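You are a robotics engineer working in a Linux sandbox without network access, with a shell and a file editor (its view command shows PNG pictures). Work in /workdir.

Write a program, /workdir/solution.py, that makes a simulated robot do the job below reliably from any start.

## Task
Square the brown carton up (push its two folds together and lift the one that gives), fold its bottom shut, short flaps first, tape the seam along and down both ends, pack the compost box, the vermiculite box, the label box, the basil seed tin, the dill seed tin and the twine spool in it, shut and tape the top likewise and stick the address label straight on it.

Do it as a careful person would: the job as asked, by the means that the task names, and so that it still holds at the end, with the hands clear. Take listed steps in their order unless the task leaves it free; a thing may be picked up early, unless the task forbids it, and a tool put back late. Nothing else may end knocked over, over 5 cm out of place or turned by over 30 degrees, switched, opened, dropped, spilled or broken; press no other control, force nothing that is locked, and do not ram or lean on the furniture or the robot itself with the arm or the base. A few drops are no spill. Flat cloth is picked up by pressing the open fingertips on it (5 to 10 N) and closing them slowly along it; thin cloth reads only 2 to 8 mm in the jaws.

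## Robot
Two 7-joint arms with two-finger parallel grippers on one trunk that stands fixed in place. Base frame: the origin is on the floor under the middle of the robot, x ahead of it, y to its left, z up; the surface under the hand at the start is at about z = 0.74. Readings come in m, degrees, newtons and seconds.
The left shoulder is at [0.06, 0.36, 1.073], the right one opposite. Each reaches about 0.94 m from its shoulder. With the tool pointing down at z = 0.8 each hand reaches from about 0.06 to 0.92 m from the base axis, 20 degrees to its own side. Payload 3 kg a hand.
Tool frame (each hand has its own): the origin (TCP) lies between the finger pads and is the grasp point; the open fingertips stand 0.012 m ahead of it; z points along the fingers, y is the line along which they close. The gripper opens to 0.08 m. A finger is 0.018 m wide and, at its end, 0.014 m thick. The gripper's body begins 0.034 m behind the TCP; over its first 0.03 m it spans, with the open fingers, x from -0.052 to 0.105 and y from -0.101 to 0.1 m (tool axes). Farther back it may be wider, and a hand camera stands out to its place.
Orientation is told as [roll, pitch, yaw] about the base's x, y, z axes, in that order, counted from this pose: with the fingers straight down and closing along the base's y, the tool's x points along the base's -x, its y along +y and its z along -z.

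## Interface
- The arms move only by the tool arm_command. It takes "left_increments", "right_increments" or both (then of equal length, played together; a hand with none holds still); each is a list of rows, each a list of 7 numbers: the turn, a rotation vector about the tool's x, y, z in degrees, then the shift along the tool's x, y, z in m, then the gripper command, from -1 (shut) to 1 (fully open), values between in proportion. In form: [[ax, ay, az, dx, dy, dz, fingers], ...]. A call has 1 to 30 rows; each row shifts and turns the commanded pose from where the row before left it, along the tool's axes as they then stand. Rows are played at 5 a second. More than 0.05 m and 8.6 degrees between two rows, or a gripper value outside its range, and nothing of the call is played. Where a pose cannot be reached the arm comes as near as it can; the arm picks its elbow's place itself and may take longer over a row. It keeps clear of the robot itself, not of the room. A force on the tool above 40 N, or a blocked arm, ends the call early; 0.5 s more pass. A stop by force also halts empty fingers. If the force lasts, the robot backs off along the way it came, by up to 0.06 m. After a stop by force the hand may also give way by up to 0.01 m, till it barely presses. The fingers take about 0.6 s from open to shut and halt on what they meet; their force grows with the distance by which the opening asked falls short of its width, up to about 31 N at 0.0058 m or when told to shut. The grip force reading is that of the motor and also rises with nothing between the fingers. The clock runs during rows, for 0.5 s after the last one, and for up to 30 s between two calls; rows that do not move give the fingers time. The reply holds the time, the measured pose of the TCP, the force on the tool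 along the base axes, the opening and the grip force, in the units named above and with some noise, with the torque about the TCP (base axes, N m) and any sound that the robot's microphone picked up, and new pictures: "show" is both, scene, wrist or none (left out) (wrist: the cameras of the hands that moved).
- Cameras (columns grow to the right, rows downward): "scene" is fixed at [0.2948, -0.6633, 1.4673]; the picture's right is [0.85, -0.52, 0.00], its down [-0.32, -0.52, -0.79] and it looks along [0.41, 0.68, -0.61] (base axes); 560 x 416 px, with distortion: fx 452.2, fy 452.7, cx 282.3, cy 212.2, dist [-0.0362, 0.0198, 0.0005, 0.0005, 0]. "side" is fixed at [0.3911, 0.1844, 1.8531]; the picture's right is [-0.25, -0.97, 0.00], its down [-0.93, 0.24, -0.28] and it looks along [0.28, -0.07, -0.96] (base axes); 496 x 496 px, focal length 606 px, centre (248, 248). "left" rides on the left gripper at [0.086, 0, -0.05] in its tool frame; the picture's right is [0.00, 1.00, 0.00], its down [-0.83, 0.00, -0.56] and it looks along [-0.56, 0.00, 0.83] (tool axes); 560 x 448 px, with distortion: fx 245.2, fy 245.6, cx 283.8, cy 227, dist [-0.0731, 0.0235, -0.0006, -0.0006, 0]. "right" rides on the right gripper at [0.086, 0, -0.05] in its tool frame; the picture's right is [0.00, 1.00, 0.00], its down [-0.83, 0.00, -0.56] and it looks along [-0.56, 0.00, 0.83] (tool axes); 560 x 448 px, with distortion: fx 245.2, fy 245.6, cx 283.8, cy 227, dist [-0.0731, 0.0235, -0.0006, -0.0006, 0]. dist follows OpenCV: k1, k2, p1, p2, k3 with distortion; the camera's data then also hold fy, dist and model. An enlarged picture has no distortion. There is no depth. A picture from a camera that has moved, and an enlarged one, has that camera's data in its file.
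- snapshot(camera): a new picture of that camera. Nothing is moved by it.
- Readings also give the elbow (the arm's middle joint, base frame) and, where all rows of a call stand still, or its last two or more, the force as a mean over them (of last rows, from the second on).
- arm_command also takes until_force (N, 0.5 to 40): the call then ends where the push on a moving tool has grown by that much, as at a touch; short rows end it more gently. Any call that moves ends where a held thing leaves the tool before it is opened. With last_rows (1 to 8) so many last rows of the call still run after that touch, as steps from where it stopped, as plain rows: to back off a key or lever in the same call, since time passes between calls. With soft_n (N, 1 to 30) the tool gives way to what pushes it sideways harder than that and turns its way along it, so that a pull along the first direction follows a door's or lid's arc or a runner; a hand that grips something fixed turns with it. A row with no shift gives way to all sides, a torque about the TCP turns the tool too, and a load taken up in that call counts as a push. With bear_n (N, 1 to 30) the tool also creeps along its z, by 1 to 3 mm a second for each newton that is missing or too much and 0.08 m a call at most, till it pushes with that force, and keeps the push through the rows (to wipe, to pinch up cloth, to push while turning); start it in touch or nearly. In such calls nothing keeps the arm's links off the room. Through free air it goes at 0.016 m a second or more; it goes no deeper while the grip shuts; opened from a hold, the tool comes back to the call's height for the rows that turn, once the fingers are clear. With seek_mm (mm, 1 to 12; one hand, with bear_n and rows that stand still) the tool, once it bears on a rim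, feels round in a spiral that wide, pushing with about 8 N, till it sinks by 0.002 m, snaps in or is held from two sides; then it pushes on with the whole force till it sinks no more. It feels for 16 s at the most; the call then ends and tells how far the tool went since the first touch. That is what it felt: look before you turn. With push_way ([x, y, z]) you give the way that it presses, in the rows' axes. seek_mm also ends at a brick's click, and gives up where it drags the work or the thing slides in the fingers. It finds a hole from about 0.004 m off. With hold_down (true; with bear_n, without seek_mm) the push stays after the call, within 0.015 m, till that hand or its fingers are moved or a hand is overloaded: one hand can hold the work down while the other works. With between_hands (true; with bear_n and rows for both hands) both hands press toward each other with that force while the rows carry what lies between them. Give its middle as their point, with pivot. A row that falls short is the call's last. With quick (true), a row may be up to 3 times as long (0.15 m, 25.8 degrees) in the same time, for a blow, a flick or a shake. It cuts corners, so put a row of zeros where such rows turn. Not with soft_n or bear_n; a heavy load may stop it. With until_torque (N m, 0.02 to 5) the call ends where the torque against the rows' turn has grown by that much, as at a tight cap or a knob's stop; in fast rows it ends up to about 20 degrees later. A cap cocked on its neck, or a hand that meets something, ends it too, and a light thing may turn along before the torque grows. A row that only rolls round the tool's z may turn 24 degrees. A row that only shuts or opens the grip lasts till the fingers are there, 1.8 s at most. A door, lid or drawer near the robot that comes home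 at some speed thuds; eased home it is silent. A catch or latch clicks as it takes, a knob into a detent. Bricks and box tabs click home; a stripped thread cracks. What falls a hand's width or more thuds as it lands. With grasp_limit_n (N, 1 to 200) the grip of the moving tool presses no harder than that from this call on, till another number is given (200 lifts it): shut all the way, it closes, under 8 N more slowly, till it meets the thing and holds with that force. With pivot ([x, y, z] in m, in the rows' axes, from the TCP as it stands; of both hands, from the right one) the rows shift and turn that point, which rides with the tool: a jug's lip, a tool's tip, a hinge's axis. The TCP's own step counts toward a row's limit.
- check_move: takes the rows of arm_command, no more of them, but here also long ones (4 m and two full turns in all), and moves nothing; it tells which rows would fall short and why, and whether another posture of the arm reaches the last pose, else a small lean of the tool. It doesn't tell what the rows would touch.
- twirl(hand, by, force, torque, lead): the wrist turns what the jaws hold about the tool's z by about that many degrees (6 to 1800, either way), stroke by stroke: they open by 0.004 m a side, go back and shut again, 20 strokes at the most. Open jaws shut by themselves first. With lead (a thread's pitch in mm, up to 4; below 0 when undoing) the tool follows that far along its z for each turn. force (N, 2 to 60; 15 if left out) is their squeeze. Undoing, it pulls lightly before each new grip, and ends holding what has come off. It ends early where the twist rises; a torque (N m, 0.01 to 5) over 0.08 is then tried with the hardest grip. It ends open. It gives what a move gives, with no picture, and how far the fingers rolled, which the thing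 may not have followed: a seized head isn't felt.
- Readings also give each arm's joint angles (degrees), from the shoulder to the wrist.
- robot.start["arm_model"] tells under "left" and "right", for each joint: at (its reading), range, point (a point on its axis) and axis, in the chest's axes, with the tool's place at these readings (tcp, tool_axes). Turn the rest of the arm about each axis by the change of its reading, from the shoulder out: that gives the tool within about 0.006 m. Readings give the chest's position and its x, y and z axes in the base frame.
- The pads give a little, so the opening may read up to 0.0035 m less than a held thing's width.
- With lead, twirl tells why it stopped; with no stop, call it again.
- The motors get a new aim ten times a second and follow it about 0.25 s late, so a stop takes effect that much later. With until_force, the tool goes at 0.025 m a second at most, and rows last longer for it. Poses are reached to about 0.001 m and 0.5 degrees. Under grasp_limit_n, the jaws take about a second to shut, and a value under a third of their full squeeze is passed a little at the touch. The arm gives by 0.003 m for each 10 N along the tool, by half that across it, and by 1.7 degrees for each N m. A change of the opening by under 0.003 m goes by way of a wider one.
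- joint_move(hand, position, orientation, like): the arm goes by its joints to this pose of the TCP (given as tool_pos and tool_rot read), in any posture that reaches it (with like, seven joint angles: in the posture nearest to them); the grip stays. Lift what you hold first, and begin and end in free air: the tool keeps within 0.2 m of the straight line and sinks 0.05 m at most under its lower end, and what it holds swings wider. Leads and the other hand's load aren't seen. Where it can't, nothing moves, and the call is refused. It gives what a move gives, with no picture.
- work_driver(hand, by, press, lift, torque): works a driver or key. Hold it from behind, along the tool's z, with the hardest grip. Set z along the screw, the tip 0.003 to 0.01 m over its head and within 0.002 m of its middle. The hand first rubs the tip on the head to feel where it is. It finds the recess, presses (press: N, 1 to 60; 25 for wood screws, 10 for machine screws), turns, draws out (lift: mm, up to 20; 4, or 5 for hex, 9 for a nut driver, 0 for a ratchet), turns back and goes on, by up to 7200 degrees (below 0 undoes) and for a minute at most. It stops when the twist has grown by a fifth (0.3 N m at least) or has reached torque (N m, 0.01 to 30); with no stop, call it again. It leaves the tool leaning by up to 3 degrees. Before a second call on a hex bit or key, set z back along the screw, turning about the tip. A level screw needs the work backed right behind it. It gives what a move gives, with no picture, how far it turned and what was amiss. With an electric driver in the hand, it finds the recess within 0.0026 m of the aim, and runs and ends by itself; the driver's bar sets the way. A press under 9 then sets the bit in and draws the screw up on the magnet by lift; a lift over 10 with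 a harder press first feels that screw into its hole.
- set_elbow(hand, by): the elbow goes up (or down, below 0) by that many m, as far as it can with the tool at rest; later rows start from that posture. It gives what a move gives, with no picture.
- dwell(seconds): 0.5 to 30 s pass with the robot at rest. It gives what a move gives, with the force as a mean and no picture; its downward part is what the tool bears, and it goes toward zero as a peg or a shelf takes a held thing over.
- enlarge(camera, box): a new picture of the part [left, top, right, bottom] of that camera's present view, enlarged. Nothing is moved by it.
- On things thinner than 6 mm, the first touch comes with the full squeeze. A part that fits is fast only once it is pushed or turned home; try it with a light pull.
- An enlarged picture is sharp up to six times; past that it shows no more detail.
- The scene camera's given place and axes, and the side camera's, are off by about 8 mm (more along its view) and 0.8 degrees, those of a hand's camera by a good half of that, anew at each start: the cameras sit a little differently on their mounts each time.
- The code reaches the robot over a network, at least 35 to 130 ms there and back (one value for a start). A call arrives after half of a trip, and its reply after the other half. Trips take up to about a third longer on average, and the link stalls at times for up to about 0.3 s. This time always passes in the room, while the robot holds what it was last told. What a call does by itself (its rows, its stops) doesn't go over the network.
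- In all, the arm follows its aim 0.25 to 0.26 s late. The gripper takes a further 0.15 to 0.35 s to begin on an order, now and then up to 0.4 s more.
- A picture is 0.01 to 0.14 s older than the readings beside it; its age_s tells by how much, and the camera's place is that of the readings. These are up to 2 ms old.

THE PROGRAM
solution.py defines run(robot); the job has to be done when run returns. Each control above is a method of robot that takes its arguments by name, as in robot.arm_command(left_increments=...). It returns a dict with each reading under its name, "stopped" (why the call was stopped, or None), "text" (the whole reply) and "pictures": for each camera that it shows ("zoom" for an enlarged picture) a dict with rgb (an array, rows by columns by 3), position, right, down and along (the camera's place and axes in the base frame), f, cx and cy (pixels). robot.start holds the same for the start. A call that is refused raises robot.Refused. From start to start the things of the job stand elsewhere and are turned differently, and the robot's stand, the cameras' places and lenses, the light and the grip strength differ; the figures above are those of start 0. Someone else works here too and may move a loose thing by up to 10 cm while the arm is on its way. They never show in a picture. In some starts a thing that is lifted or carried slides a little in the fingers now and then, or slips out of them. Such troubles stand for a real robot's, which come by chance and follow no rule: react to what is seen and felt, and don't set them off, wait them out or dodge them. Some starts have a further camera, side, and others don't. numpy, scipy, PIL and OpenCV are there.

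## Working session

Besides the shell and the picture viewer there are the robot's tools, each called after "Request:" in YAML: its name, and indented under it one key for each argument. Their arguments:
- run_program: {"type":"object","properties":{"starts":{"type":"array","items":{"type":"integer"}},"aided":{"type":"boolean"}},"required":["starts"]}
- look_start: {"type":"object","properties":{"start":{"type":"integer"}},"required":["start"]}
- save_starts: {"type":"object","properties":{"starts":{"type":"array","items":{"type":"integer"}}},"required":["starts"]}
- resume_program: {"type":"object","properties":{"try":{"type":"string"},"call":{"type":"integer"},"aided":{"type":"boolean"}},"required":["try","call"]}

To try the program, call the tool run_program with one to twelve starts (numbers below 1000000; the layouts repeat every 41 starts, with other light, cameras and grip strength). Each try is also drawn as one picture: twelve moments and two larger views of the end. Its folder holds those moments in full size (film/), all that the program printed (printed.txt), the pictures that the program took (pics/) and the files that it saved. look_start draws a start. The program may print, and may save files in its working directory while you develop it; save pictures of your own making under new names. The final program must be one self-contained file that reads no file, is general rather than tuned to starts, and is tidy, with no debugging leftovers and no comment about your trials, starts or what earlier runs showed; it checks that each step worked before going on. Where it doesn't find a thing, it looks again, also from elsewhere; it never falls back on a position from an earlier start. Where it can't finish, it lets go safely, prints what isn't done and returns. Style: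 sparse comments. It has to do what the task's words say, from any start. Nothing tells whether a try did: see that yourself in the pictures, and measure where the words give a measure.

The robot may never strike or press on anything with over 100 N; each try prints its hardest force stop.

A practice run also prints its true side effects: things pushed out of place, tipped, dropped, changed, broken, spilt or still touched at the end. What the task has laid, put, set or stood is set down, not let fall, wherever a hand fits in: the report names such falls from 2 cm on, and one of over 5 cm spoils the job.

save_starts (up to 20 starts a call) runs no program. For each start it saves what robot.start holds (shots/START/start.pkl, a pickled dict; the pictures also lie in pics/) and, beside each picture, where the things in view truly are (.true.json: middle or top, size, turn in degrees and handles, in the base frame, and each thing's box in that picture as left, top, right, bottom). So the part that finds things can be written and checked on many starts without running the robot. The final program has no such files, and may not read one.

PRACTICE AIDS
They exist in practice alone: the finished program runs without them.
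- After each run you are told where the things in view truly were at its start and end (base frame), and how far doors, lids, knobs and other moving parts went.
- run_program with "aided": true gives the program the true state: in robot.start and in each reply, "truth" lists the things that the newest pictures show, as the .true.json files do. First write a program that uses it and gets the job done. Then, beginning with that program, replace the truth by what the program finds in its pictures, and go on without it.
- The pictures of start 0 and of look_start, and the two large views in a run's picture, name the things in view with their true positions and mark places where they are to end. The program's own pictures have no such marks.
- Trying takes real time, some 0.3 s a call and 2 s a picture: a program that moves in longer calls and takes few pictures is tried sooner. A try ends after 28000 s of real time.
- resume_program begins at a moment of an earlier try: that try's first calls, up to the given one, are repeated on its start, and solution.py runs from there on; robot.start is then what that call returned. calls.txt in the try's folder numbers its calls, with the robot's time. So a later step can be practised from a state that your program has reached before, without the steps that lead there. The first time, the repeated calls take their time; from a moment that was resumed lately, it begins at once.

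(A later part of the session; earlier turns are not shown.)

```bash
cd /workdir; cat src/c_see.py src/d_things.py
```

```text
# ---------------------------------------------------------------- seeing

CELL = 0.004
BARE = 0.075


def block(x0, x1, y0, y1, z0, z1):
    return np.array([(x, y, z) for x in (x0, x1) for y in (y0, y1) for z in (z0, z1)])


def slab(length, width, height):
    return block(-length / 2, length / 2, -width / 2, width / 2, 0, height)


def drum(x, y, r, z0, z1):
    return np.array([(x + r * cos(a), y + r * sin(a), z) for a in range(0, 360, 15) for z in (z0, z1)])


def hull(points):
    return cv2.convexHull(np.ascontiguousarray(points[:, :2], np.float32), returnPoints=False)[:, 0]


def depths(polygon, points):
    inward = unit(np.roll(polygon, -1, 0) - polygon)[:, ::-1] * (-1, 1)
    return points[:, :2] @ inward.T - (polygon * inward).sum(1)


def depth_in(polygon, points):
    """How far the points lie inside a convex counter-clockwise polygon (below zero: outside)."""
    return depths(polygon, points).min(1)


def placed(points, pose):
    c, s = cos(pose[2]), sin(pose[2])
    return points @ vec((c, s, 0), (-s, c, 0), (0, 0, 1)) + (pose[0], pose[1], TABLE)


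def ground(points, pose):
    points = placed(points, pose)[:, :2]
    return points[hull(points)]


class Thing:
    """Convex parts on the table; the pose is x, y, yaw and any shape values."""

    def __init__(self, name, colour, parts, period, face=None, veils=(), sided=False):
        self.name, self.colour, self.parts, self.period, self.sided = name, colour, parts, period, sided
        self.face = face or parts[:1]
        self.veils = list(veils)
        self.pose = None

    def shape(self, pose):
        return self.parts

    def contrast(self, view):
        return view.busy

    def telling(self, views):
        """How well the pictures bear out which end is which."""
        return agreement(self, views)[1]

    def centre(self, height=0.0):
        return vec(self.pose[0], self.pose[1], TABLE + height)

    def axis(self):
        return heading(self.pose[2])

    def bodies(self):
        return self.shape(self.pose) + self.veils

    def footprint(self, pose=None):
        return ground(np.vstack(self.bodies()), self.pose if pose is None else pose)


class View:
    """A hand camera's picture, with colours measured against the bare table.

    The mount holds the camera's own turn and shift errors and the shift of its arm's readings.
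    """

    def __init__(self, picture, mount, gap, bare):
        self.eye = vec(*picture['position'])
        self.axes = np.array([picture[k] for k in ('right', 'down', 'along')], float)
        self.focal = vec(picture['f'], picture.get('fy', picture['f']))
        self.middle = vec(picture['cx'], picture['cy'])
        self.lens = picture.get('dist', [0] * 5)
        self.mount = mount
        log = np.log(cv2.GaussianBlur(picture['rgb'].astype(np.float32), (0, 0), 0.7) + 6)
        tone = np.dstack([log[..., 0] - log[..., 1], log[..., 2] - log[..., 1], log[..., 1]])
        self.clear = np.zeros(tone.shape[:2], np.uint8)
        self.clear[3:-3, 3:-3] = 1
        for side in (1, -1):
            finger = np.vstack([block(-0.013, 0.013, gap / 2 - 0.003, gap / 2 + 0.02, -0.005, 0.015),
                                block(-0.02, 0.02, gap / 2 - 0.003, gap / 2 + 0.045, -0.04, -0.02)])
            outline = self.distort((finger * (1, side, 1) - CAMERA) @ CAMERA_AXES)
            cv2.fillConvexPoly(self.clear, outline[hull(outline)].astype(np.int32), 0)
        values, seen = self.sample(tone, grid(0.22, 0.95, -0.55, 0.55, TABLE, 0.008).reshape(-1, 3))
        values = values[seen]
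        if len(values) > 50:
            greenest = np.median(values[values[:, 0] <= np.percentile(values[:, 0], 20)], 0)
            if bare is None or dist(greenest[:2], bare[:2]) < 0.16:
                bare = greenest
                for _ in range(4):
                    alike = np.hypot(*(values - bare)[:, :2].T) < 0.06
                    bare = np.median(values[alike], 0) if alike.any() else bare
        self.bare = bare
        self.tone = (tone - bare).astype(np.float32)
        self.busy = cv2.morphologyEx(np.hypot(self.tone[..., 0], self.tone[..., 1]), cv2.MORPH_CLOSE, np.ones((3, 3)))
        self.empty = (self.busy < 0.06) & (np.abs(self.tone[..., 2] + 0.2) < 0.5)

    def local(self, points, mount=None):
        m = self.mount if mount is None else mount
        p = (points + m[6:] - self.eye) @ self.axes.T
        return p @ vec((1, m[2], -m[1]), (-m[2], 1, m[0]), (m[1], -m[0], 1)) + m[3:6]

    def distort(self, p):
        x, y = np.clip(p[..., :2] / np.maximum(p[..., 2:], 0.01), -2.5, 2.5).T
        k1, k2, p1, p2, k3 = self.lens
        r2 = x * x + y * y
        gain = 1 + r2 * (k1 + r2 * (k2 + r2 * k3))
        bent = [x * gain + 2 * p1 * x * y + p2 * (r2 + 2 * x * x), y * gain + p1 * (r2 + 2 * y * y) + 2 * p2 * x * y]
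        return np.array(bent).T * self.focal + self.middle

    def pixels(self, points, mount=None):
        return self.distort(self.local(points, mount))

    def sample(self, image, points):
        """The image's values where the points show, and which of them are in view."""
        h, w = self.clear.shape
        at = np.clip(self.pixels(points).round(), 0, (w - 1, h - 1)).astype(int)
        return image[at[..., 1], at[..., 0]], self.clear[at[..., 1], at[..., 0]] > 0

    def likeness(self, colour):
        low, high = vec(*colour).T
        return ((self.tone > low) & (self.tone < high)).all(-1)

    def outline(self, thing, pose):
        """Points on the thing's silhouette, as weights on its corners, with outward pixel normals."""
        parts = thing.shape(pose)
        solids = [placed(p, pose) for p in parts + thing.veils]
        local = [self.local(s) for s in solids]
        flat = [p[:, :2] / np.maximum(p[:, 2:], 0.01) for p in local]
        rings = [hull(f) for f in flat]
        corners = np.vstack(solids[:len(parts)])
        weights, tangents, first = [], [], 0
        for k, part in enumerate(parts):
            for i, j in zip(rings[k], np.roll(rings[k], -1)):
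                if min(local[k][i, 2], local[k][j, 2]) < 0.03:
                    continue
                n = int(min(30, 1 + dist(flat[k][i], flat[k][j]) * self.focal[0] / 6))
                share = (np.arange(n) + 0.5) / n
                w = np.zeros((n, len(corners)))
                w[:, first + i], w[:, first + j] = 1 - share, share
                p = self.local(w @ corners)
                free = np.ones(n, bool)
                for other, ring in enumerate(rings):
                    if other != k:
                        free &= depth_in(flat[other][ring], p[:, :2] / p[:, 2:]) < 0.001
                weights.append(w[free])
                tangents += [unit(solids[k][j] - solids[k][i])] * int(free.sum())
            first += len(part)
        if not tangents:
            return np.zeros((0, len(corners))), np.zeros((0, 2)), np.zeros((0, 2))
        weights = np.vstack(weights)
        at = self.pixels(weights @ corners)
        along = unit(self.pixels(weights @ corners + 0.001 * np.array(tangents)) - at)
        seen = self.sample(self.clear, weights @ corners)[1]
        return weights[seen], at[seen], (along[:, ::-1] * (1, -1))[seen]

    def edges(self, image, at, normal, reach):
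        """Offset along each normal to the nearest drop of the image; nan if none, inf if all is bare."""
        t = np.arange(-reach - 4, reach + 3.1, 0.5)
        where = (at[:, None] + normal[:, None] * t[:, None]).T[::-1]
        value = map_coordinates(image, where, order=1, mode='nearest').T
        clear = map_coordinates(self.clear, where, order=0).T > 0
        window = np.lib.stride_tricks.sliding_window_view(value, 15, axis=1)
        drop = (window[..., 7:9] > BARE).all(-1) & (window[..., 9:] <= BARE).all(-1)
        drop &= np.lib.stride_tricks.sliding_window_view(clear, 15, axis=1).all(-1)
        best = np.where(drop, np.abs(t[8:-6] - 1), 1e3).argmin(1)
        rows = np.arange(len(at))
        w = window[rows, best]
        half = (w[:, 1:9].max(1) + w[:, 11:].mean(1)) / 2
        last = 13 - (w[:, 13::-1] >= half[:, None]).argmax(1)
        part = (w[rows, last] - half) / (w[rows, last] - w[rows, last + 1] + 1e-9)
        offset = t[best + last] + 0.5 * np.clip(part, 0, 1)
        empty = value[:, np.abs(t + 2).argmin()] <= BARE
        return np.where(drop.any(1), offset, np.where(empty, np.inf, np.nan))


def grid(x0, x1, y0, y1, z, step=CELL):
    x, y = np.meshgrid(np.arange(x0, x1, step), np.arange(y0, y1, step))
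    return np.dstack([x, y, np.full(x.shape, z)])


def fit(things, views, reaches, mounts=()):
    """Fits the things' poses, and the given camera mounts, to their silhouettes."""
    cuts = np.cumsum([len(t.pose) for t in things] + [9] * len(mounts))[:-1]
    spread = np.concatenate([vec(0.03, 0.03, *[20] * (len(t.pose) - 2)) for t in things]
                            + [np.repeat((0.006, 0.004, 0.001), 3)] * len(mounts))
    prior = np.concatenate([t.pose for t in things] + [np.zeros(9)] * len(mounts))
    x = np.concatenate([t.pose for t in things] + list(mounts))
    index = np.split(np.arange(len(x)), cuts)
    for reach in reaches:
        rows, misses = [np.zeros((0, len(x)))], [[]]
        for view in views:
            own = [index[len(things) + i] for i, m in enumerate(mounts) if m is view.mount]
            for k, thing in enumerate(things):
                weights, at, normal = view.outline(thing, thing.pose)
                offset = view.edges(thing.contrast(view), at, normal, reach) if len(at) else np.zeros(0)
                ok = np.isfinite(offset)
                slope = np.zeros((ok.sum(), len(x)))
                for i in np.concatenate([index[k]] + own) if ok.any() else ():
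                    y = x.copy()
                    y[i] += spread[i] / 100
                    corners = placed(np.vstack(thing.shape(y[index[k]])), y[index[k]])
                    moved = view.pixels(weights[ok] @ corners, y[own[0]] if own else None)
                    slope[:, i] = ((moved - at[ok]) * normal[ok]).sum(1) * 100
                rows.append(slope)
                misses.append(offset[ok])
        slope, miss = np.vstack(rows), np.concatenate(misses)
        step = np.zeros(len(x))
        for width in (reach, reach / 2, reach / 4, reach / 5):
            weighted = slope.T / (1 + ((miss - slope @ step) / width) ** 2)
            step = np.linalg.solve(weighted @ slope + np.eye(len(x)), weighted @ miss + (prior - x) / spread)
        x = x + step * spread
        for thing, i in zip(things, index):
            thing.pose = x[i]
        for mount, i in zip(mounts, index[len(things):]):
            mount[:] = x[i]


def agreement(thing, views, tolerance=1.5):
    """Share of the telling silhouette points that lie on an edge, and the share of all points."""
    good = telling = total = 0
    for view in views:
        _, at, normal = view.outline(thing, thing.pose)
        if len(at):
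            offset = view.edges(thing.contrast(view), at, normal, 8)
            slack = max(tolerance, 0.0025 * view.focal[0] / dist(view.eye, thing.centre()))
            good += (np.abs(offset) < slack).sum()
            telling += (~np.isnan(offset)).sum()
            total += len(at)
    return good / max(telling, 8), good / max(total, 8)


def candidates(thing, views, table, near, taken):
    """Poses at which the thing's coloured face fits the pictures, best first."""
    x0, x1, y0, y1 = (0.1, 1.1, -0.8, 0.8) if near is None else np.repeat(near[:2], 2) + 0.36 * vec(-1, 1, -1, 1)
    cells = grid(x0, x1, y0, y1, TABLE + thing.face[0][:, 2].max())
    votes, count = np.zeros((2, *cells.shape[:2]), np.float32)
    for view in views:
        alike, seen = view.sample(view.likeness(thing.colour) - 0.3 * view.empty, cells)
        weight = seen / np.maximum(np.linalg.norm(cells - view.eye, axis=-1), 0.2) ** 2
        votes += alike * weight
        count += weight
    heat = votes / (count + 0.2)
    heat[depth_in(table, cells.reshape(-1, 3)).reshape(heat.shape) < -0.03] = -0.1
    pixel = lambda points, x, y: ((points[:, :2] - (x, y)) / CELL).round().astype(np.int32)
    for other in taken:
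        cv2.fillConvexPoly(heat, pixel(other.footprint(), x0, y0), -0.1)
    size = int(np.abs(np.vstack(thing.face)[:, :2]).max() * 1.42 / CELL) + 5
    scores = []
    yaws = np.arange(0, max(thing.period, 1), 10)
    for yaw in yaws:
        inside = np.zeros((2 * size + 1,) * 2, np.uint8)
        for face in thing.face:
            cv2.fillConvexPoly(inside, pixel(ground(face, (0, 0, yaw)), -size * CELL, -size * CELL), 1)
        rim = cv2.dilate(inside, np.ones((9, 9))) - cv2.dilate(inside, np.ones((3, 3)))
        kernel = inside / inside.sum() - 0.8 * rim / rim.sum()
        scores.append(cv2.filter2D(heat, -1, kernel, borderType=cv2.BORDER_CONSTANT))
    best, which = np.max(scores, 0), np.argmax(scores, 0)
    if near is not None:
        best[np.linalg.norm(cells[..., :2] - near[:2], axis=-1) > 0.2] = 0
    for _ in range(3):
        i, j = np.unravel_index(best.argmax(), best.shape)
        if best[i, j] < 0.12:
            return
        yield vec(*cells[i, j, :2], yaws[which[i, j]])
        cv2.circle(best, (int(j), int(i)), 8, 0, -1)


def follow(thing, views):
    """Refits a thing that is expected to be about where it was."""
    before = thing.pose
    fit([thing], views, (14, 10, 6, 4, 3))
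    sure, share = agreement(thing, views)
    if sure > 0.7 and share > 0.25:
        return True
    thing.pose = before
    return False


def find(thing, views, table, near=None, taken=(), tolerance=1.5):
    before = thing.pose
    for pose in candidates(thing, views, table, near, taken):
        tried = []
        for flip in (0, 180) if thing.sided else (0,):
            thing.pose = pose + (0, 0, flip)
            if before is not None and not thing.sided and thing.period:
                thing.pose = vec(*pose[:2], before[2] + wrap(pose[2] - before[2], thing.period), *before[3:])
            fit([thing], views, (14, 10, 6, 4))
            tried.append((thing.telling(views) if thing.sided else 0, thing.pose))
        thing.pose = max(tried, key=lambda t: t[0])[1]
        sure, share = agreement(thing, views, tolerance)
        if sure > 0.7 and share > 0.3:
            return True
    thing.pose = before
    return False


def bare_cells(views):
    """Points of the table that the pictures show bare."""
    cells = grid(0.1, 1.15, -0.85, 0.85, TABLE, 0.008)
    votes = 0
    for view in views:
        bare, seen = view.sample(view.empty, cells)
        votes = votes + (bare & seen)
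    bare = cv2.morphologyEx((votes > 0).astype(np.uint8), cv2.MORPH_OPEN, np.ones((3, 3)))
    _, labels, stats, _ = cv2.connectedComponentsWithStats(bare)
    if len(stats) < 2:
        raise Failed('the table is not in sight')
    return cells[labels == 1 + stats[1:, cv2.CC_STAT_AREA].argmax()]


# ---------------------------------------------------------------- the things of the job

# Colours: ranges of log(red/green), log(blue/green) and log(green) over the table's.
BROWN = ((0.17, 0.55), (-0.32, 0.03), (-1.2, 0.4))
YELLOW = ((0.1, 0.42), (-1.2, -0.28), (-0.6, 0.8))
WHITE = ((0.0, 0.24), (0.07, 0.33), (0.2, 1.2))
GREEN = ((-0.9, -0.1), (-0.5, 0.05), (-0.9, 0.5))
BLUE = ((-0.7, 0.03), (0.3, 1.3), (-0.9, 0.4))
RED = ((0.6, 1.8), (-0.08, 0.4), (-1.5, 0.2))
CREAM = ((0.06, 0.22), (-0.01, 0.14), (-0.3, 0.6))


class Good(Thing):
    """The slot is its place in the carton; the hold is how far off its middle, how slanted and how deep it is gripped."""

    def __init__(self, name, colour, size, slot, hold, round_=False):
        parts = [drum(0, 0, size[0] / 2, 0, size[2]) if round_ else slab(*size)]
        super().__init__(name, colour, parts, 0 if round_ else 180)
        self.size, self.slot, self.hold = size, slot, hold

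    def contrast(self, view):
        return cv2.morphologyEx(view.busy, cv2.MORPH_CLOSE, np.ones((5, 5)))


class Flat(Thing):
    """The flat carton; its x runs from the fold that stays down to the fold that gives."""

    def __init__(self):
        profile = ((-1, 0), (-1, 0.007), (-0.17, 0.0128), (1, 0.0128), (1, 0.0053), (0.17, 0))
        parts = [np.array([(x * length, k * width, z) for x, z in profile for k in (1, -1)])
                 for length, width in ((0.181, 0.0505), (0.1775, 0.1263))]
        super().__init__('flat carton', BROWN, parts, 180, face=[slab(0.356, 0.252, 0.012)], sided=True)

    def telling(self, views):
        """Darkness where the slits between the upper layer's flaps should be."""
        points = np.array([[(x, k * y, 0.011) for x in np.arange(-0.038, -0.022, 0.001)]
                           for y in np.arange(0.062, 0.12, 0.008) for k in (1, -1)])
        found = [view.sample(view.tone[..., 2], placed(points, self.pose)) for view in views]
        dark = np.concatenate([(np.median(light, 1) - light.min(1))[seen.all(1)] for light, seen in found])
        return dark.sum() / (len(dark) + 3)


class Label(Thing):
    """The label on its feeder; its x runs from the overhanging end to the far one."""

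    def __init__(self):
        super().__init__('address label', WHITE, [block(-0.057, 0.057, -0.038, 0.038, 0.075, 0.075)], 180, sided=True)

    def bodies(self):
        return [block(-0.057, 0.088, -0.06, 0.06, 0, 0.076)]

    def telling(self, views):
        """The feeder goes on beyond the label's far end, so no table shows there."""
        points = placed(grid(0.064, 0.08, -0.045, 0.045, 0.07), self.pose)
        found = [view.sample(view.empty, points) for view in views]
        empty = np.concatenate([bare[seen] for bare, seen in found])
        return -empty.sum() / (len(empty) + 3)

    def contrast(self, view):
        light = cv2.morphologyEx(view.tone[..., 2], cv2.MORPH_CLOSE, np.ones((5, 5)))
        return 0.4 * np.maximum(light, -0.3)


HALF_LENGTH, HALF_WIDTH, HALF_HEIGHT = 0.1085, 0.0785, 0.0545
CARD, FLAP = 0.0035, 0.075
LONG_HINGE, SHORT_HINGE = 0.051, 0.047
ON_FLAPS = LONG_HINGE + FLAP


class Carton(Thing):
    """The opened carton; after the yaw its pose holds its skew and the angles of the upper flaps (90: shut)."""

    def __init__(self):
        super().__init__('carton', BROWN, None, 180, face=[slab(0.217, 0.157, 0.005)])
        self.middle, self.bottom = HALF_WIDTH, ON_FLAPS

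    def expect(self, place, yaw, middle, short=0, long=0):
        """The height of its middle tells how it stands: on its side, on its top flaps or on its bottom."""
        self.middle = middle
        self.pose = vec(place[0], place[1], yaw, 0, short, short, long, long)

    def shape(self, pose):
        skew = math.tan(math.radians(pose[3]))
        if self.middle == HALF_WIDTH:
            parts = [block(-0.105, 0.105, -self.bottom, ON_FLAPS, 0, 0.157),
                     block(-0.1085, 0.1085, 0.004 - self.bottom, 0.122, CARD, 0.1535)]
            return [p @ vec((1, 0, 0), (0, 1, 0), (sin(pose[3]), 0, cos(pose[3]))) for p in parts]
        rim = self.middle + LONG_HINGE - 0.0015
        parts = [block(-0.105, 0.105, -0.0785, 0.0785, 0, rim), block(-0.1085, 0.1085, -0.075, 0.075, 0.004, rim - 0.003)]
        for out, angle, reach, span, z in zip((-X, X, -Y, Y), pose[4:], (0.1065, 0.1065, 0.0765, 0.0765),
                                              (0.072, 0.072, 0.1025, 0.1025), rim - vec(0.004, 0.004, 0, 0)):
            axes = vec(cos(angle) * Z - sin(angle) * out, np.cross(Z, out), sin(angle) * Z + cos(angle) * out)
            parts.append(reach * out + z * Z + block(0, FLAP + 0.001, -span, span, 0, CARD) @ axes)
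        return [p @ vec((1, 0, 0), (skew, 1, 0), (0, 0, 1)) for p in parts]


GUN_MIDDLE = vec(0.139, -0.0515, 0)  # from the roller, whose x runs toward the handle's end


def make_things():
    handle, roll, roller, hub, plate, guide = (part - GUN_MIDDLE for part in (
        block(0.1615, 0.292, -0.0452, -0.0228, 0.0155, 0.0425), drum(0.1036, -0.06, 0.055, 0.005, 0.053),
        drum(0, 0, 0.0117, 0.004, 0.054), drum(0.1036, -0.06, 0.036, 0.05, 0.053), block(0.012, 0.168, -0.06, 0, 0, 0.01),
        np.vstack([drum(0.012, -0.02, 0.01, 0.004, 0.054), drum(0.07, -0.08, 0.01, 0.004, 0.054)])))
    gun = Thing('tape gun', RED, [handle, roll, roller], 360, face=[handle, hub], veils=[plate, guide])
    easel = [np.array([(x, y, z) for x in (-0.211, 0.211) for y, z in profile]) for profile in
             (((-0.0965, 0), (0.052, 0.265), (0.054, 0.264)), ((-0.0965, 0), (0.098, 0), (0.01, 0.19)))]
    leaflet = Thing('leaflet', CREAM, easel, 180, face=[slab(0.42, 0.19, 0.005)], sided=True)
    goods = [Good('compost box', BROWN, (0.078, 0.052, 0.04), (-0.05, -0.018), (0.022, 25, 0.009)),
             Good('vermiculite box', YELLOW, (0.07, 0.045, 0.036), (0.05, -0.022), (0.02, 32, 0.009)),
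             Good('label box', WHITE, (0.098, 0.028, 0.02), (-0.05, 0.031), (0.038, 31, 0.009)),
             Good('basil seed tin', GREEN, (0.045, 0.045, 0.025), (-0.04, -0.018), (0, 0, 0.013), True),
             Good('dill seed tin', BLUE, (0.045, 0.045, 0.025), (0.016, -0.022), (0, 0, 0.013), True),
             Good('twine spool', BROWN, (0.042, 0.042, 0.04), (0.05, 0.025), (0, 0, 0.007), True)]
    return Flat(), gun, Label(), leaflet, goods
```

```bash
cd /workdir; cat src/e_plan.py; sed -n 1,400p src/f_job.py
```

```text
# ---------------------------------------------------------------- finding room

# Where both arms work well on the standing carton, and the table space that they need there and for squaring.
STANDS = [vec(x, y, -55) for x, y in ((0.46, -0.035), (0.452, -0.03), (0.445, -0.025))]
STAND_ZONE = vec((-0.21, -0.19, 0), (0.285, -0.19, 0), (0.285, 0.1, 0), (0.23, 0.16, 0), (-0.21, 0.16, 0))
SQUARE_ZONE = vec(*[(x, k * y, 0) for x, y in ((-0.335, 0.04), (-0.25, 0.128), (0.22, 0.128), (0.3, 0.04)) for k in (1, -1)])
PEEL_ZONE = block(-0.225, -0.125, -0.032, 0.032, 0, 0)

Grasp = namedtuple('Grasp', 'spot bearing pitch width opening')
GUN_GRIP, GUN_PITCH = 0.18, 25
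GUN_AXES = vec((-cos(GUN_PITCH), 0, -sin(GUN_PITCH)), (0, -1, 0), (-sin(GUN_PITCH), 0, cos(GUN_PITCH)))
GUN_GRASP = Grasp(vec(GUN_GRIP - TIP * sin(GUN_PITCH), -0.034, 0.032 - TIP * cos(GUN_PITCH)) - GUN_MIDDLE,
                  180, GUN_PITCH, 0.023, 0.06)


def facing(d):
    """Gives each hand the one of the two opposite directions that lies on its side."""
    d = d if d[1] + 0.3 * d[0] > 0 else -d
    return {'left': d, 'right': -d}


def apart(a, b):
    """The gap between two convex polygons, below zero if they overlap."""
    return -min(depths(a, b).max(0).min(), depths(b, a).max(0).min())


def hand_points(gap):
    fingers = [(x, k * (gap / 2 + y * thick), z) for x in (-0.009, 0, 0.009) for k in (1, -1) for y in (0, 1)
               for z, thick in ((TIP, 0.014), (0, 0.018), (-0.011, 0.022), (-0.022, 0.026))]
    body = [(k * x, y, z) for y in np.linspace(-0.102, 0.102, 15) for k in (1, -1)
            for x, z in ((0.02, -0.034), (0.03, -0.06), (0.03, -0.105))]
    camera = [(x, y, z) for y in (-0.016, 0, 0.016) for x, z in
              ((-0.052, -0.042), (-0.052, -0.078), (0.05, -0.05), (0.075, -0.04), (0.097, -0.048), (0.109, -0.067))]
    wrist = [(r * cos(a), r * sin(a), z) for a in range(0, 360, 30) for r, z in ((0.06, -0.13), (0.08, -0.19), (0.11, -0.23))]
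    return np.array(fingers + body + camera + wrist)


def walls(things):
    return [ConvexHull(placed(body, t.pose)).equations for t in things for body in t.bodies()]


def room(pose, obstacles):
    points = pose[0] + hand_points(pose[2]) @ pose[1].T
    gaps = [(points @ planes[:, :3].T + planes[:, 3]).max(1).min() for planes in obstacles]
    return min(gaps + [4 * (points[:, 2].min() - TABLE)])


def hand_pose(place, grasp):
    d = heading(place[2] + grasp.bearing)
    R = frame(-Z * cos(grasp.pitch) + d * sin(grasp.pitch), d)
    return placed(grasp.spot, place) - TIP * R[:, 2], R, grasp.opening


def good_grasps(good, packing):
    """For packing, a box is taken aslant near one end, so that it reaches down to the carton's floor."""
    length, width, height = good.size
    ways = [(b, width) for b in (range(0, 360, 30) if good.period == 0 else (0, 180))]
    if not packing and good.period and length < 0.072:
        ways += [(90, length), (270, length)]
    holds = [good.hold] if packing else [(0, pitch, min(0.02, height - 0.009)) for pitch in (0, 14, 28)]
    return [Grasp((height - depth) * Z - back * heading(b), b, pitch, w, min(OPEN, w + slack))
            for b, w in ways for back, pitch, depth in holds for slack in (0.022, 0.013)]


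def good_touches(good):
    return [Grasp(good.size[2] * Z, b, pitch, 0.002, 0.002) for b in range(0, 360, 30) for pitch in (0, 14, 28)]


def best_grasp(place, grasps, obstacles, hands=HANDS, least=6):
    best = (-np.inf, None)
    for grasp in grasps:
        pose = hand_pose(place, grasp)
        free = min(room(pose, obstacles), room(shifted(pose, 0.06 * Z), obstacles))
        for hand in hands if free > 0.004 else ():
            (q, margin), (_, above) = (natural(hand, pose[0] + up * Z, pose[1]) for up in (0, 0.07))
            if min(margin, above) > least:
                score = (min(margin, above, 24) / 12 + min(free, 0.016) / 0.008 + 20 * (grasp.opening - grasp.width)
                         - grasp.pitch / 50 - abs(q[6] + 60) / 300 - abs(q[4]) / 100
                         - 2 * dist(pose[0][:2], SHOULDER[hand][:2]))
                best = max(best, (score, (hand, grasp)), key=lambda b: b[0])
    return best[1]


def flat_touches(pose):
    left = 0 if facing(heading(pose[2]))['left'] @ heading(pose[2]) > 0 else 180
    return {h: Grasp(0.12 * heading(b) + 0.0115 * Z, b, 0, 0.06, 0.06) for h, b in zip(HANDS, (left, 180 - left))}


def moved(thing, pose, shift=0.012, spin=8):
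    return dist(thing.pose[:2], pose[:2]) > shift or thing.period > 0 and abs(wrap(thing.pose[2] - pose[2])) > spin


def drag_path(start, goal, lag):
    spin = wrap(goal[2] - start[2])
    return [vec(*(start[:2] + (goal[:2] - start[:2]) * t), start[2] + spin * t ** lag) for t in np.linspace(0, 1, 13)]


def plan_work(flat, loose, stuck, fixed, table):
    """Picks the places for squaring and for standing the carton that have the fewest things in the way."""
    loose, stuck, fixed = ([t.footprint() for t in things] for things in (loose, stuck, fixed))

    def stuck_in(zones):
        return sum(min(apart(zone, shape) for zone in zones) < 0.015 for shape in stuck)

    def cost(zones):
        gaps = [min(apart(zone, shape) for zone in zones) for shape in fixed + loose]
        return (sum(300 * max(0, 0.015 - gap) for gap in gaps[:len(fixed)])
                + sum(gap < 0.015 for gap in gaps[len(fixed):]))

    stand = next((s for s in STANDS if min(apart(ground(STAND_ZONE, s), f) for f in fixed) > 0.01), STANDS[-1])
    outline, plans = flat.parts[1], []
    for x, y, yaw, flip, lag in itertools.product((0.43, 0.47, 0.52), (-0.07, -0.02, 0.03), (-60, -75, -90), (0, 180), (0.6, 1, 2)):
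        goal = vec(x, y, yaw + flip)
        spin = abs(wrap(goal[2] - flat.pose[2]))
        left_end = heading(flat.pose[2] + flat_touches(goal)['left'].bearing)
        if spin < 105 and left_end[1] > -0.1 and depth_in(table, flat.footprint(goal)).min() > 0:
            path = drag_path(flat.pose, goal, lag)
            swept, needed = [ground(outline, p) for p in path[2::2]], [ground(SQUARE_ZONE, goal), ground(STAND_ZONE, stand)]
            cramp = sum(max(0, 0.4 - dist((goal + 0.2 * d - SHOULDER[h])[:2])) for h, d in facing(heading(yaw)).items())
            effort = spin / 200 + dist(goal[:2], stand[:2]) * 3 + abs(lag - 1) / 20 + 200 * cramp
            plans.append((cost(swept + needed) + 5 * stuck_in(swept) + effort, goal, lag, swept, needed))
    if not plans:
        raise Failed('there is no room to square the carton')
    return (stand, *min(plans, key=lambda p: p[0])[1:])


# ---------------------------------------------------------------- hand poses at the carton

def on_flap(hinge, out, angle, radius, lean, inside=False):
    """Fingertips on a flap's outer or inner face, so far from its hinge."""
    R = leaning(out, lean)
    along = cos(angle) * Z - sin(angle) * out
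    normal = (-1 if inside else 1) * (sin(angle) * Z + cos(angle) * out)
    if inside == (angle > -lean) and angle != -lean:
        edge = hinge + FLAP * along + (FLAP - radius) * R[:, 2]
        return outer_tip_at(edge, R, 0.03) if inside else inner_tip_at(edge + CARD * normal, R, 0.03)
    clear = 0.009 * abs(R[:, 0] @ normal) + (0 if inside else CARD)
    return hinge + radius * along + clear * normal - TIP * R[:, 2], R, 0.03


def folding(hinge, out, angle, radius, lean):
    return on_flap(hinge, out, angle, np.interp(angle, (-40, 0, 80), (0.056, 0.052, radius)),
                   np.interp(angle, (0, 60), (0, lean)))


def steps(start, end, by):
    return [*np.arange(start, end, by), end]


def gun_pose(roller, along, tilt):
    """The hand's pose with the roller at a point and the handle tilted from upright toward along."""
    handle, roll = sin(tilt) * along + cos(tilt) * Z, sin(tilt) * Z - cos(tilt) * along
    R = frame(np.cross(handle, roll) * cos(GUN_PITCH) - handle * sin(GUN_PITCH), -handle)
    return roller + GUN_GRIP * handle + 0.034 * roll, R


def seating(slip):
    """The gun's turn and shift in the tool frame, from its nod and sway (degrees) and its slide (mm) in the jaws."""
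    return Rotation.from_rotvec(np.radians(slip[:2]) @ GUN_AXES[1:]).as_matrix(), slip[2] / 1000 * GUN_AXES[0]


def hub_slip(view):
    """How the held gun lies in the jaws, by the outline of its red hub; nan if that does not show."""
    red = view.tone[..., 0] + view.tone[..., 1]
    mask = cv2.morphologyEx((red > 0.7 * np.percentile(red[:250, :330], 75)).astype(np.uint8), cv2.MORPH_OPEN, np.ones((7, 7)))
    outlines = cv2.findContours(mask, cv2.RETR_EXTERNAL, cv2.CHAIN_APPROX_NONE)[0]
    outline = max(outlines, key=cv2.contourArea, default=np.zeros((0, 1, 2), int))[::4]
    outline = outline[view.clear[outline[:, 0, 1], outline[:, 0, 0]] > 0]
    if len(outline) < 40:
        return np.full(3, np.nan)
    flat = cv2.undistortPoints((outline - view.middle) / view.focal, np.eye(3), vec(*view.lens))[:, 0]
    rays = np.c_[flat, np.ones(len(flat))] @ CAMERA_AXES.T

    def misses(slip):
        Q, shift = seating(slip)
        centre, normal = Q @ (vec(0.1036 - GUN_GRIP, 0.026, -0.021) @ GUN_AXES + shift) - CAMERA, Q @ GUN_AXES[2]
        return 1000 * (np.linalg.norm(rays * (centre @ normal / (rays @ normal))[:, None] - centre, axis=1) - 0.036)

    found = least_squares(misses, np.zeros(3), loss='cauchy')
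    return found.x if np.median(np.abs(found.fun)) < 1 else np.full(3, np.nan)


def pinching(tip, toward, dip):
    R = frame(toward * cos(dip) - Z * sin(dip), np.cross(toward, Z))
    return tip - TIP * R[:, 2], R


# ---------------------------------------------------------------- the job

SURVEYS = [[((0.36, 0.25, 1.17), (0.62, 0.25), (0, 1)), ((0.5, 0.4, 1.17), (0.68, 0.22), (1, 1)),
            ((0.66, 0.46, 1.17), (0.62, 0.16), (1, 0)), ((0.72, 0.24, 1.17), (0.5, 0.2), (0, -1)),
            ((0.5, 0.24, 1.15), (0.46, 0.2), (1, -1))],
           [((0.4, 0.2, 1.16), (0.45, 0.42), (-1, 1)), ((0.6, 0.38, 1.16), (0.85, 0.4), (0, 1)),
            ((0.62, 0.22, 1.17), (0.8, 0.1), (1, 1)), ((0.36, 0.3, 1.17), (0.38, 0.12), (1, 0))]]
RETRIES = 3
TAIL = 0.048


class Job:
    def __init__(self, robot):
        self.arms = Arms(robot)
        self.flat, self.gun, self.label, self.leaflet, self.goods = make_things()
        self.carton = Carton()
        self.bare = dict.fromkeys(HANDS)
        self.table = self.stand = self.front = self.held = None
        self.zones, self.packed, self.views, self.homes = [], [], [], {}
        self.slip = self.first_slip = np.zeros(3)
        self.holding = None

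    # ------------------------------------------------------------ looking

    def view(self, hand):
        picture = self.arms.robot.snapshot(camera=hand)['pictures'][hand]
        view = View(picture, self.arms.mount[hand], self.arms.gap(hand), self.bare[hand])
        self.bare[hand] = view.bare
        return view

    def look(self, goals, work=None):
        self.arms.travel(goals, self.height(), work, hold=1)
        return [self.view(h) for h in goals]

    def height(self):
        """The height at which the fingers clear all but the leaflet."""
        if self.carton.pose is None:
            return 0.92
        return max(1.0, placed(np.vstack(self.carton.bodies()), self.carton.pose)[:, 2].max() + 0.085)

    def rest(self, *hands):
        self.arms.travel({h: HOME[h] for h in hands}, self.height())
        for hand in hands:
            self.arms.unwind(hand)

    def settle(self, hands):
        """An arm's posture drifts as it works; one that has wound itself up goes home."""
        self.rest(*[h for h in hands if abs(self.arms.joints(h)[2]) > 60])

    def free_hands(self):
        return ['right'] if self.holding else HANDS

    def make_way(self, hand):
        if OTHER[hand] in self.free_hands() and self.arms.place(OTHER[hand])[1] * SIDE[hand] > -0.35:
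            self.rest(OTHER[hand])

    def scan(self, poses):
        views = []
        for eye, target, right in poses:
            views += self.look({h: (*looking(vec(*eye) * (1, m, 1), vec(target[0], m * target[1], TABLE),
                                             vec(m * right[0], right[1], 0)), OPEN)
                                for h, m in SIDE.items() if h in self.free_hands()})
        return views

    def box(self):
        return self.flat if self.carton.pose is None else self.carton

    def others(self, thing=None):
        things = [self.box(), self.gun, self.label, self.leaflet] + [g for g in self.goods if g not in self.packed]
        return [t for t in things if t is not thing and t.pose is not None]

    def survey(self):
        """Finds all things, and with them how the cameras sit on the hands."""
        things = [self.flat, self.gun, self.label, self.leaflet] + self.goods
        arms, flat, mounts, views = self.arms, self.flat, list(self.arms.mount.values()), []
        arms.go({h: [(level(p, max(1.12, p[2])), R)] for h, (p, R) in arms.aim.items()})
        for poses in SURVEYS:
            views += self.scan(poses)
            bare = bare_cells(views)
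            self.table = bare[hull(bare), :2]
            for thing in things:
                if thing.pose is None and find(thing, views, self.table, taken=self.others(), tolerance=5):
                    if thing is flat:
                        fit([flat], views, (10, 5), mounts)
            fit([t for t in self.others() if t is not self.leaflet], views, (6, 4, 3), mounts)
            missing = [t.name for t in things if t.pose is None]
            if not missing:
                break
        else:
            raise Failed('not found: ' + ', '.join(missing))
        before = flat.pose
        close = self.look({h: (flat.centre(0.14) + 0.13 * m * Y, leaning(m * Y, 0)) for h, m in SIDE.items()})
        fit([flat], close, (14, 10, 6))
        if agreement(flat, close, 8)[0] > 0.7 and not moved(flat, before):
            flat.pose = before
            fit([t for t in things if t is not self.leaflet], views + close, (10, 6, 4, 3), mounts)
        else:
            self.locate(flat, 'left')
        for hand in HANDS:
            arms.resync(hand)

    def overhead(self, hand, place, height):
        out = level(place - SHOULDER[hand], 0)
        eye = level(SHOULDER[hand] + unit(out) * np.clip(dist(out) - 0.1, 0.3, 0.58), height)
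        return (*looking(eye, level(place, TABLE), np.cross(Z, out)), OPEN)

    def locate(self, thing, hand, views=None):
        """Finds a thing again: in the given pictures, else from above its last place, else from all round."""
        def spot(views, near):
            return (follow(thing, views) and (near is not None or not thing.sided)
                    or find(thing, views, self.table, near, self.others(thing)))

        if views and spot(views, thing.pose):
            return
        self.make_way(hand)
        if spot(self.look({hand: self.overhead(hand, thing.centre(), 1.16)}), thing.pose):
            return
        if not any(spot(self.scan(poses), None) for poses in SURVEYS):
            raise Failed(f'the {thing.name} is not to be found')

    def measure(self):
        """Looks at the carton from both sides; returns its middle, its axis and its cross axis."""
        carton, middle = self.carton, self.frame()[0]
        views = self.look({h: (*looking(level(middle + 0.29 * SIDE[h] * Y, max(1.14, middle[2] + 0.33)),
                                        middle + 0.05 * Z, SIDE[h] * X), OPEN) for h in self.free_hands()})
        expected = carton.pose
        for long in (expected[6:], -73, -35, 0, 25, 50, 90):
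            carton.pose = np.r_[expected[:6], np.zeros(2) + long]
            if follow(carton, views) or find(carton, views, self.table, expected, self.others(carton), 2.5):
                break
        else:
            carton.pose = expected
            raise Failed('the carton is not as it should be')
        self.views = views
        self.settle(self.free_hands())
        if carton.middle != HALF_WIDTH and dist(carton.pose[:2], self.stand[:2]) + abs(carton.pose[2] - self.stand[2]) / 400 > 0.04:
            self.tumble(0, carton.middle, (0, 0.02))
            self.measure()
        return self.frame()

    # ------------------------------------------------------------ handling things

    def choose(self, thing, place=None, packing=False, hands=None, least=6):
        """The best hand and grasp for a thing at a place, or None; for packing, with the open carton standing by."""
        grasps = [GUN_GRASP] if thing is self.gun else good_grasps(thing, packing)
        others = self.others(thing)
        if packing and self.box() is self.flat:
            others[0] = Carton()
            others[0].expect(self.stand, self.stand[2], HALF_HEIGHT, 0, -80)
        return best_grasp(thing.pose if place is None else place, grasps, walls(others), hands or self.free_hands(), least)

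    def approach(self, thing, touches, above, path=()):
        """Brings the hands over a thing and looks; False if it is no longer where that was planned for."""
        planned = thing.pose
        self.settle(touches)
        goals = {h: shifted(hand_pose(planned, t), (above - t.spot[2]) * Z) for h, t in touches.items()}
        work = {h: [hand_pose(p, t) for p in (planned, *path)] for h, t in touches.items()}
        work = {h: way + [shifted(way[-1], (0.2 if thing is self.gun else 0.07) * Z)] for h, way in work.items()}
        self.locate(thing, next(iter(touches)), self.look(goals, work))
        if moved(thing, planned):
            return False
        if not all(self.arms.arrived(h, goal) for h, goal in goals.items()):
            self.arms.travel(goals, self.height(), work)
        return True

    def take(self, thing, hand, grasp):
        arms = self.arms
        self.make_way(hand)
        above = 0.1 if thing is self.gun else 0.07
        if not self.approach(thing, {hand: grasp}, above):
            return False
        pose = hand_pose(thing.pose, grasp)
        arms.move(hand, shifted(pose, (above - 0.015 - grasp.spot[2]) * Z))
        if not arms.move(hand, pose, until_force=6):
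            arms.grip(hand, SHUT)
            if -0.007 < arms.gap(hand) - grasp.width < 0.003:
                self.homes.setdefault(thing, thing.pose)
                self.held, self.slip = (thing, hand, grasp), np.zeros(3)
                if thing is self.gun:
                    self.first_slip = hub_slip(self.view(hand))
                arms.shift(hand, 0.02 * Z, 0.07 * Z, step=0.025, hold=1)
                self.check_hold()
                return True
            arms.grip(hand, grasp.opening)
        arms.shift(hand, 0.07 * Z, step=0.025)
        return False

    def gripping(self):
        _, hand, grasp = self.held
        return self.arms.opening[hand] == SHUT and self.arms.gap(hand) > grasp.width - 0.009

    def check_hold(self):
        if not self.gripping():
            raise Failed(f'the {self.held[0].name} slipped out of the fingers')

    def check_seat(self):
        """Notes how the gun has turned and slid in the jaws since it was gripped."""
        self.check_hold()
        slip = hub_slip(self.view(self.held[1])) - np.nan_to_num(self.first_slip)
        if np.isfinite(slip).all():
            self.slip = slip

    def seated(self, pose):
        Q, shift = seating(self.slip)
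        return pose[0] - pose[1] @ shift, pose[1] @ Q.T

    def set_down(self, place):
        arms, (thing, hand, grasp) = self.arms, self.held
        down = self.seated(hand_pose(place, grasp))
        if thing is self.gun and arms.axes(hand)[2, 2] > -0.7:
            middle, u, _ = self.frame()
            arms.steer(hand, [gun_pose(middle + 0.21 * u + 0.16 * Z, -u, -10), shifted(down, 0.28 * Z)], [down])
        arms.travel({hand: shifted(down, 0.06 * Z)}, self.height(), {hand: [down]})
        if thing is self.gun:
            self.check_seat()
            down = self.seated(hand_pose(place, grasp))
        arms.move(hand, shifted(down, 0.025 * Z), step=0.02, hold=1)
        if arms.touch(hand, down, -0.006 * Z, 4) < -0.018:
            raise Failed(f'something is in the way of the {thing.name}')
        self.check_hold()
        arms.grip(hand, grasp.opening, 3)
        thing.pose, self.held = place, None
        arms.shift(hand, 0.02 * Z, 0.07 * Z, hold=1)
        self.locate(thing, hand, [self.view(hand)])

    def free_place(self, thing, near, zones, spacing, suits, spins=(0,)):
        """The pose nearest to the given one that keeps off the zones and other things, and suits."""
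        shapes = [t.footprint() for t in self.others(thing)]
        inset = min(0.045, depth_in(self.table, thing.footprint(self.homes.get(thing))).min() - 0.001)
        offsets = np.vstack([grid(-0.45, 0.45, -0.54, 0.54, spin, 0.015).reshape(-1, 3) for spin in spins])
        places = near + offsets[np.argsort(np.hypot(*offsets.T[:2]) + np.abs(offsets[:, 2]) / 600)]
        inside = (depth_in(self.table, places) > 0.01) & (np.max([depth_in(s, places) for s in zones + shapes], 0) < 0)
        for place in places[inside]:
            shape = thing.footprint(place)
            if (all(apart(shape, zone) > 0.02 for zone in zones) and all(apart(shape, s) > spacing for s in shapes)
                    and depth_in(self.table, shape).min() > inset and suits(place)):
                return place
        raise Failed(f'there is no free place for the {thing.name}')

    def place_aside(self, thing, hand, grasp, near, spacing=0.03):
        obstacles = walls(self.others(thing))

        def suits(place):
            return (best_grasp(place, [grasp], obstacles, [hand], 6 if dist(place, self.homes[thing]) < 0.04 else 14)
                    and (self.choose(thing, place, hands=['right']) if thing is self.gun
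                         else self.choose(thing, place, True, HANDS, 14)))

        return self.free_place(thing, near, self.zones, spacing, suits, range(-90, 91, 15) if thing.period else (0,))

    def put_aside(self, thing):
        choice = self.choose(thing)
        if choice is None:
            self.draw_out(thing)
        elif self.take(thing, *choice):
            self.set_down(self.place_aside(thing, *choice, thing.pose))

    def drag(self, thing, touches, path):
        """Slides a thing along a path under the fingertips."""
        arms, sink = self.arms, {}
        arms.go({h: [shifted(hand_pose(thing.pose, t), 0.012 * Z)] for h, t in touches.items()})
        for hand, touch in touches.items():
            pose = hand_pose(thing.pose, touch)
            arms.touch(hand, pose, -0.01 * Z, 4, 0.02)
            sink[hand] = (arms.place(hand) - pose[0]) * Z - 0.0025 * Z
        arms.go({h: [shifted(hand_pose(p, t), sink[h]) for p in path] for h, t in touches.items()}, step=0.02, sweep=5)
        arms.go({h: arms.by(h, 0.02 * Z, (0.11 if thing is self.flat else 0.06) * Z) for h in touches}, hold=1)
        thing.pose = path[-1]
        self.locate(thing, next(iter(touches)), [self.view(h) for h in touches])

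    def draw_out(self, thing):
        """Slides a good that no hand can grip where it lies to where one can."""
        others = self.others(thing)
        choice = thing is not self.gun and best_grasp(thing.pose, good_touches(thing), walls(others))
        if not choice:
            raise Failed(f'no hand gets at the {thing.name}')
        hand, touch = choice

        def suits(place):
            path = np.linspace(thing.pose, place, 8)[1:]
            return (all(apart(thing.footprint(p), t.footprint()) > 0.003 for p in path for t in others)
                    and self.choose(thing, place, least=10)
                    and all(best_grasp(p, [touch], walls(others), [hand]) for p in path))

        self.make_way(hand)
        if self.approach(thing, {hand: touch._replace(opening=0.06)}, 0.09):
            self.drag(thing, {hand: touch}, [thing.pose] * 2 + [self.free_place(thing, thing.pose, [], 0.015, suits)])

    def clear_zones(self, packing=False):
        """Puts aside what lies in the zones and, if asked, the goods that would be out of reach for packing."""
        for _ in range(16):
            blocking = [t for t in self.others() if (t is self.gun or t in self.goods)
                        and (min(apart(zone, t.footprint()) for zone in self.zones) < 0.01
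                             or packing and t is not self.gun and not self.choose(t, packing=True))]
            if not blocking:
                return
            self.put_aside(next(filter(self.choose, blocking), blocking[0]))
        raise Failed('the work place could not be cleared')

    def put_back(self):
        self.zones = []
        for thing, home in self.homes.items():
            for _ in range(RETRIES):
                choice = thing not in self.packed and moved(thing, home, 0.032, 20) and self.choose(thing)
                if choice and self.take(thing, *choice):
                    self.set_down(self.place_aside(thing, *choice, home, 0.006))
            if thing not in self.packed and moved(thing, home, 0.045, 28):
                raise Failed(f'the {thing.name} is not back in its place')
        self.rest(*HANDS)

    # ------------------------------------------------------------ squaring

    def bring_flat(self):
        """Clears a work place and slides the flat carton there."""
        flat, loose = self.flat, [self.gun] + self.goods
        for _ in range(RETRIES + 1):
            stuck = [t for t in loose if not self.choose(t)]
            self.stand, goal, lag, swept, needed = plan_work(flat, loose, stuck, [self.label, self.leaflet], self.table)
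            self.zones = swept + needed
            for thing in loose * 2:
                if min(apart(zone, thing.footprint()) for zone in swept) < 0.01:
                    self.put_aside(thing)
            touches, free = flat_touches(goal), min(apart(zone, t.footprint()) for zone in swept for t in loose)
            if free > 0.009 and self.approach(flat, touches, 0.12, drag_path(flat.pose, goal, lag)):
                self.drag(flat, touches, drag_path(flat.pose, goal, lag))
                if not moved(flat, goal, 0.02, 8):
                    self.zones = needed
                    self.clear_zones(packing=True)
                    return
        raise Failed('the flat carton did not slide to the work place')

    def wall_pusher(self, crease, u):
        """The pose of the hand that raises the end wall, by that wall's angle."""
        near = min((np.cross(Z, u), np.cross(u, Z)), key=lambda v: v[0])

        def pose(angle):
            squeeze = np.interp(angle, (2.3, 3, 5, 10, 20, 40, 75), (0.004, 0.008, 0.011, 0.011, 0.008, 0.003, 0))
            lean = np.interp(angle, (10, 55, 68, 95, 110), (20, 20, 7, 7, 0))
```

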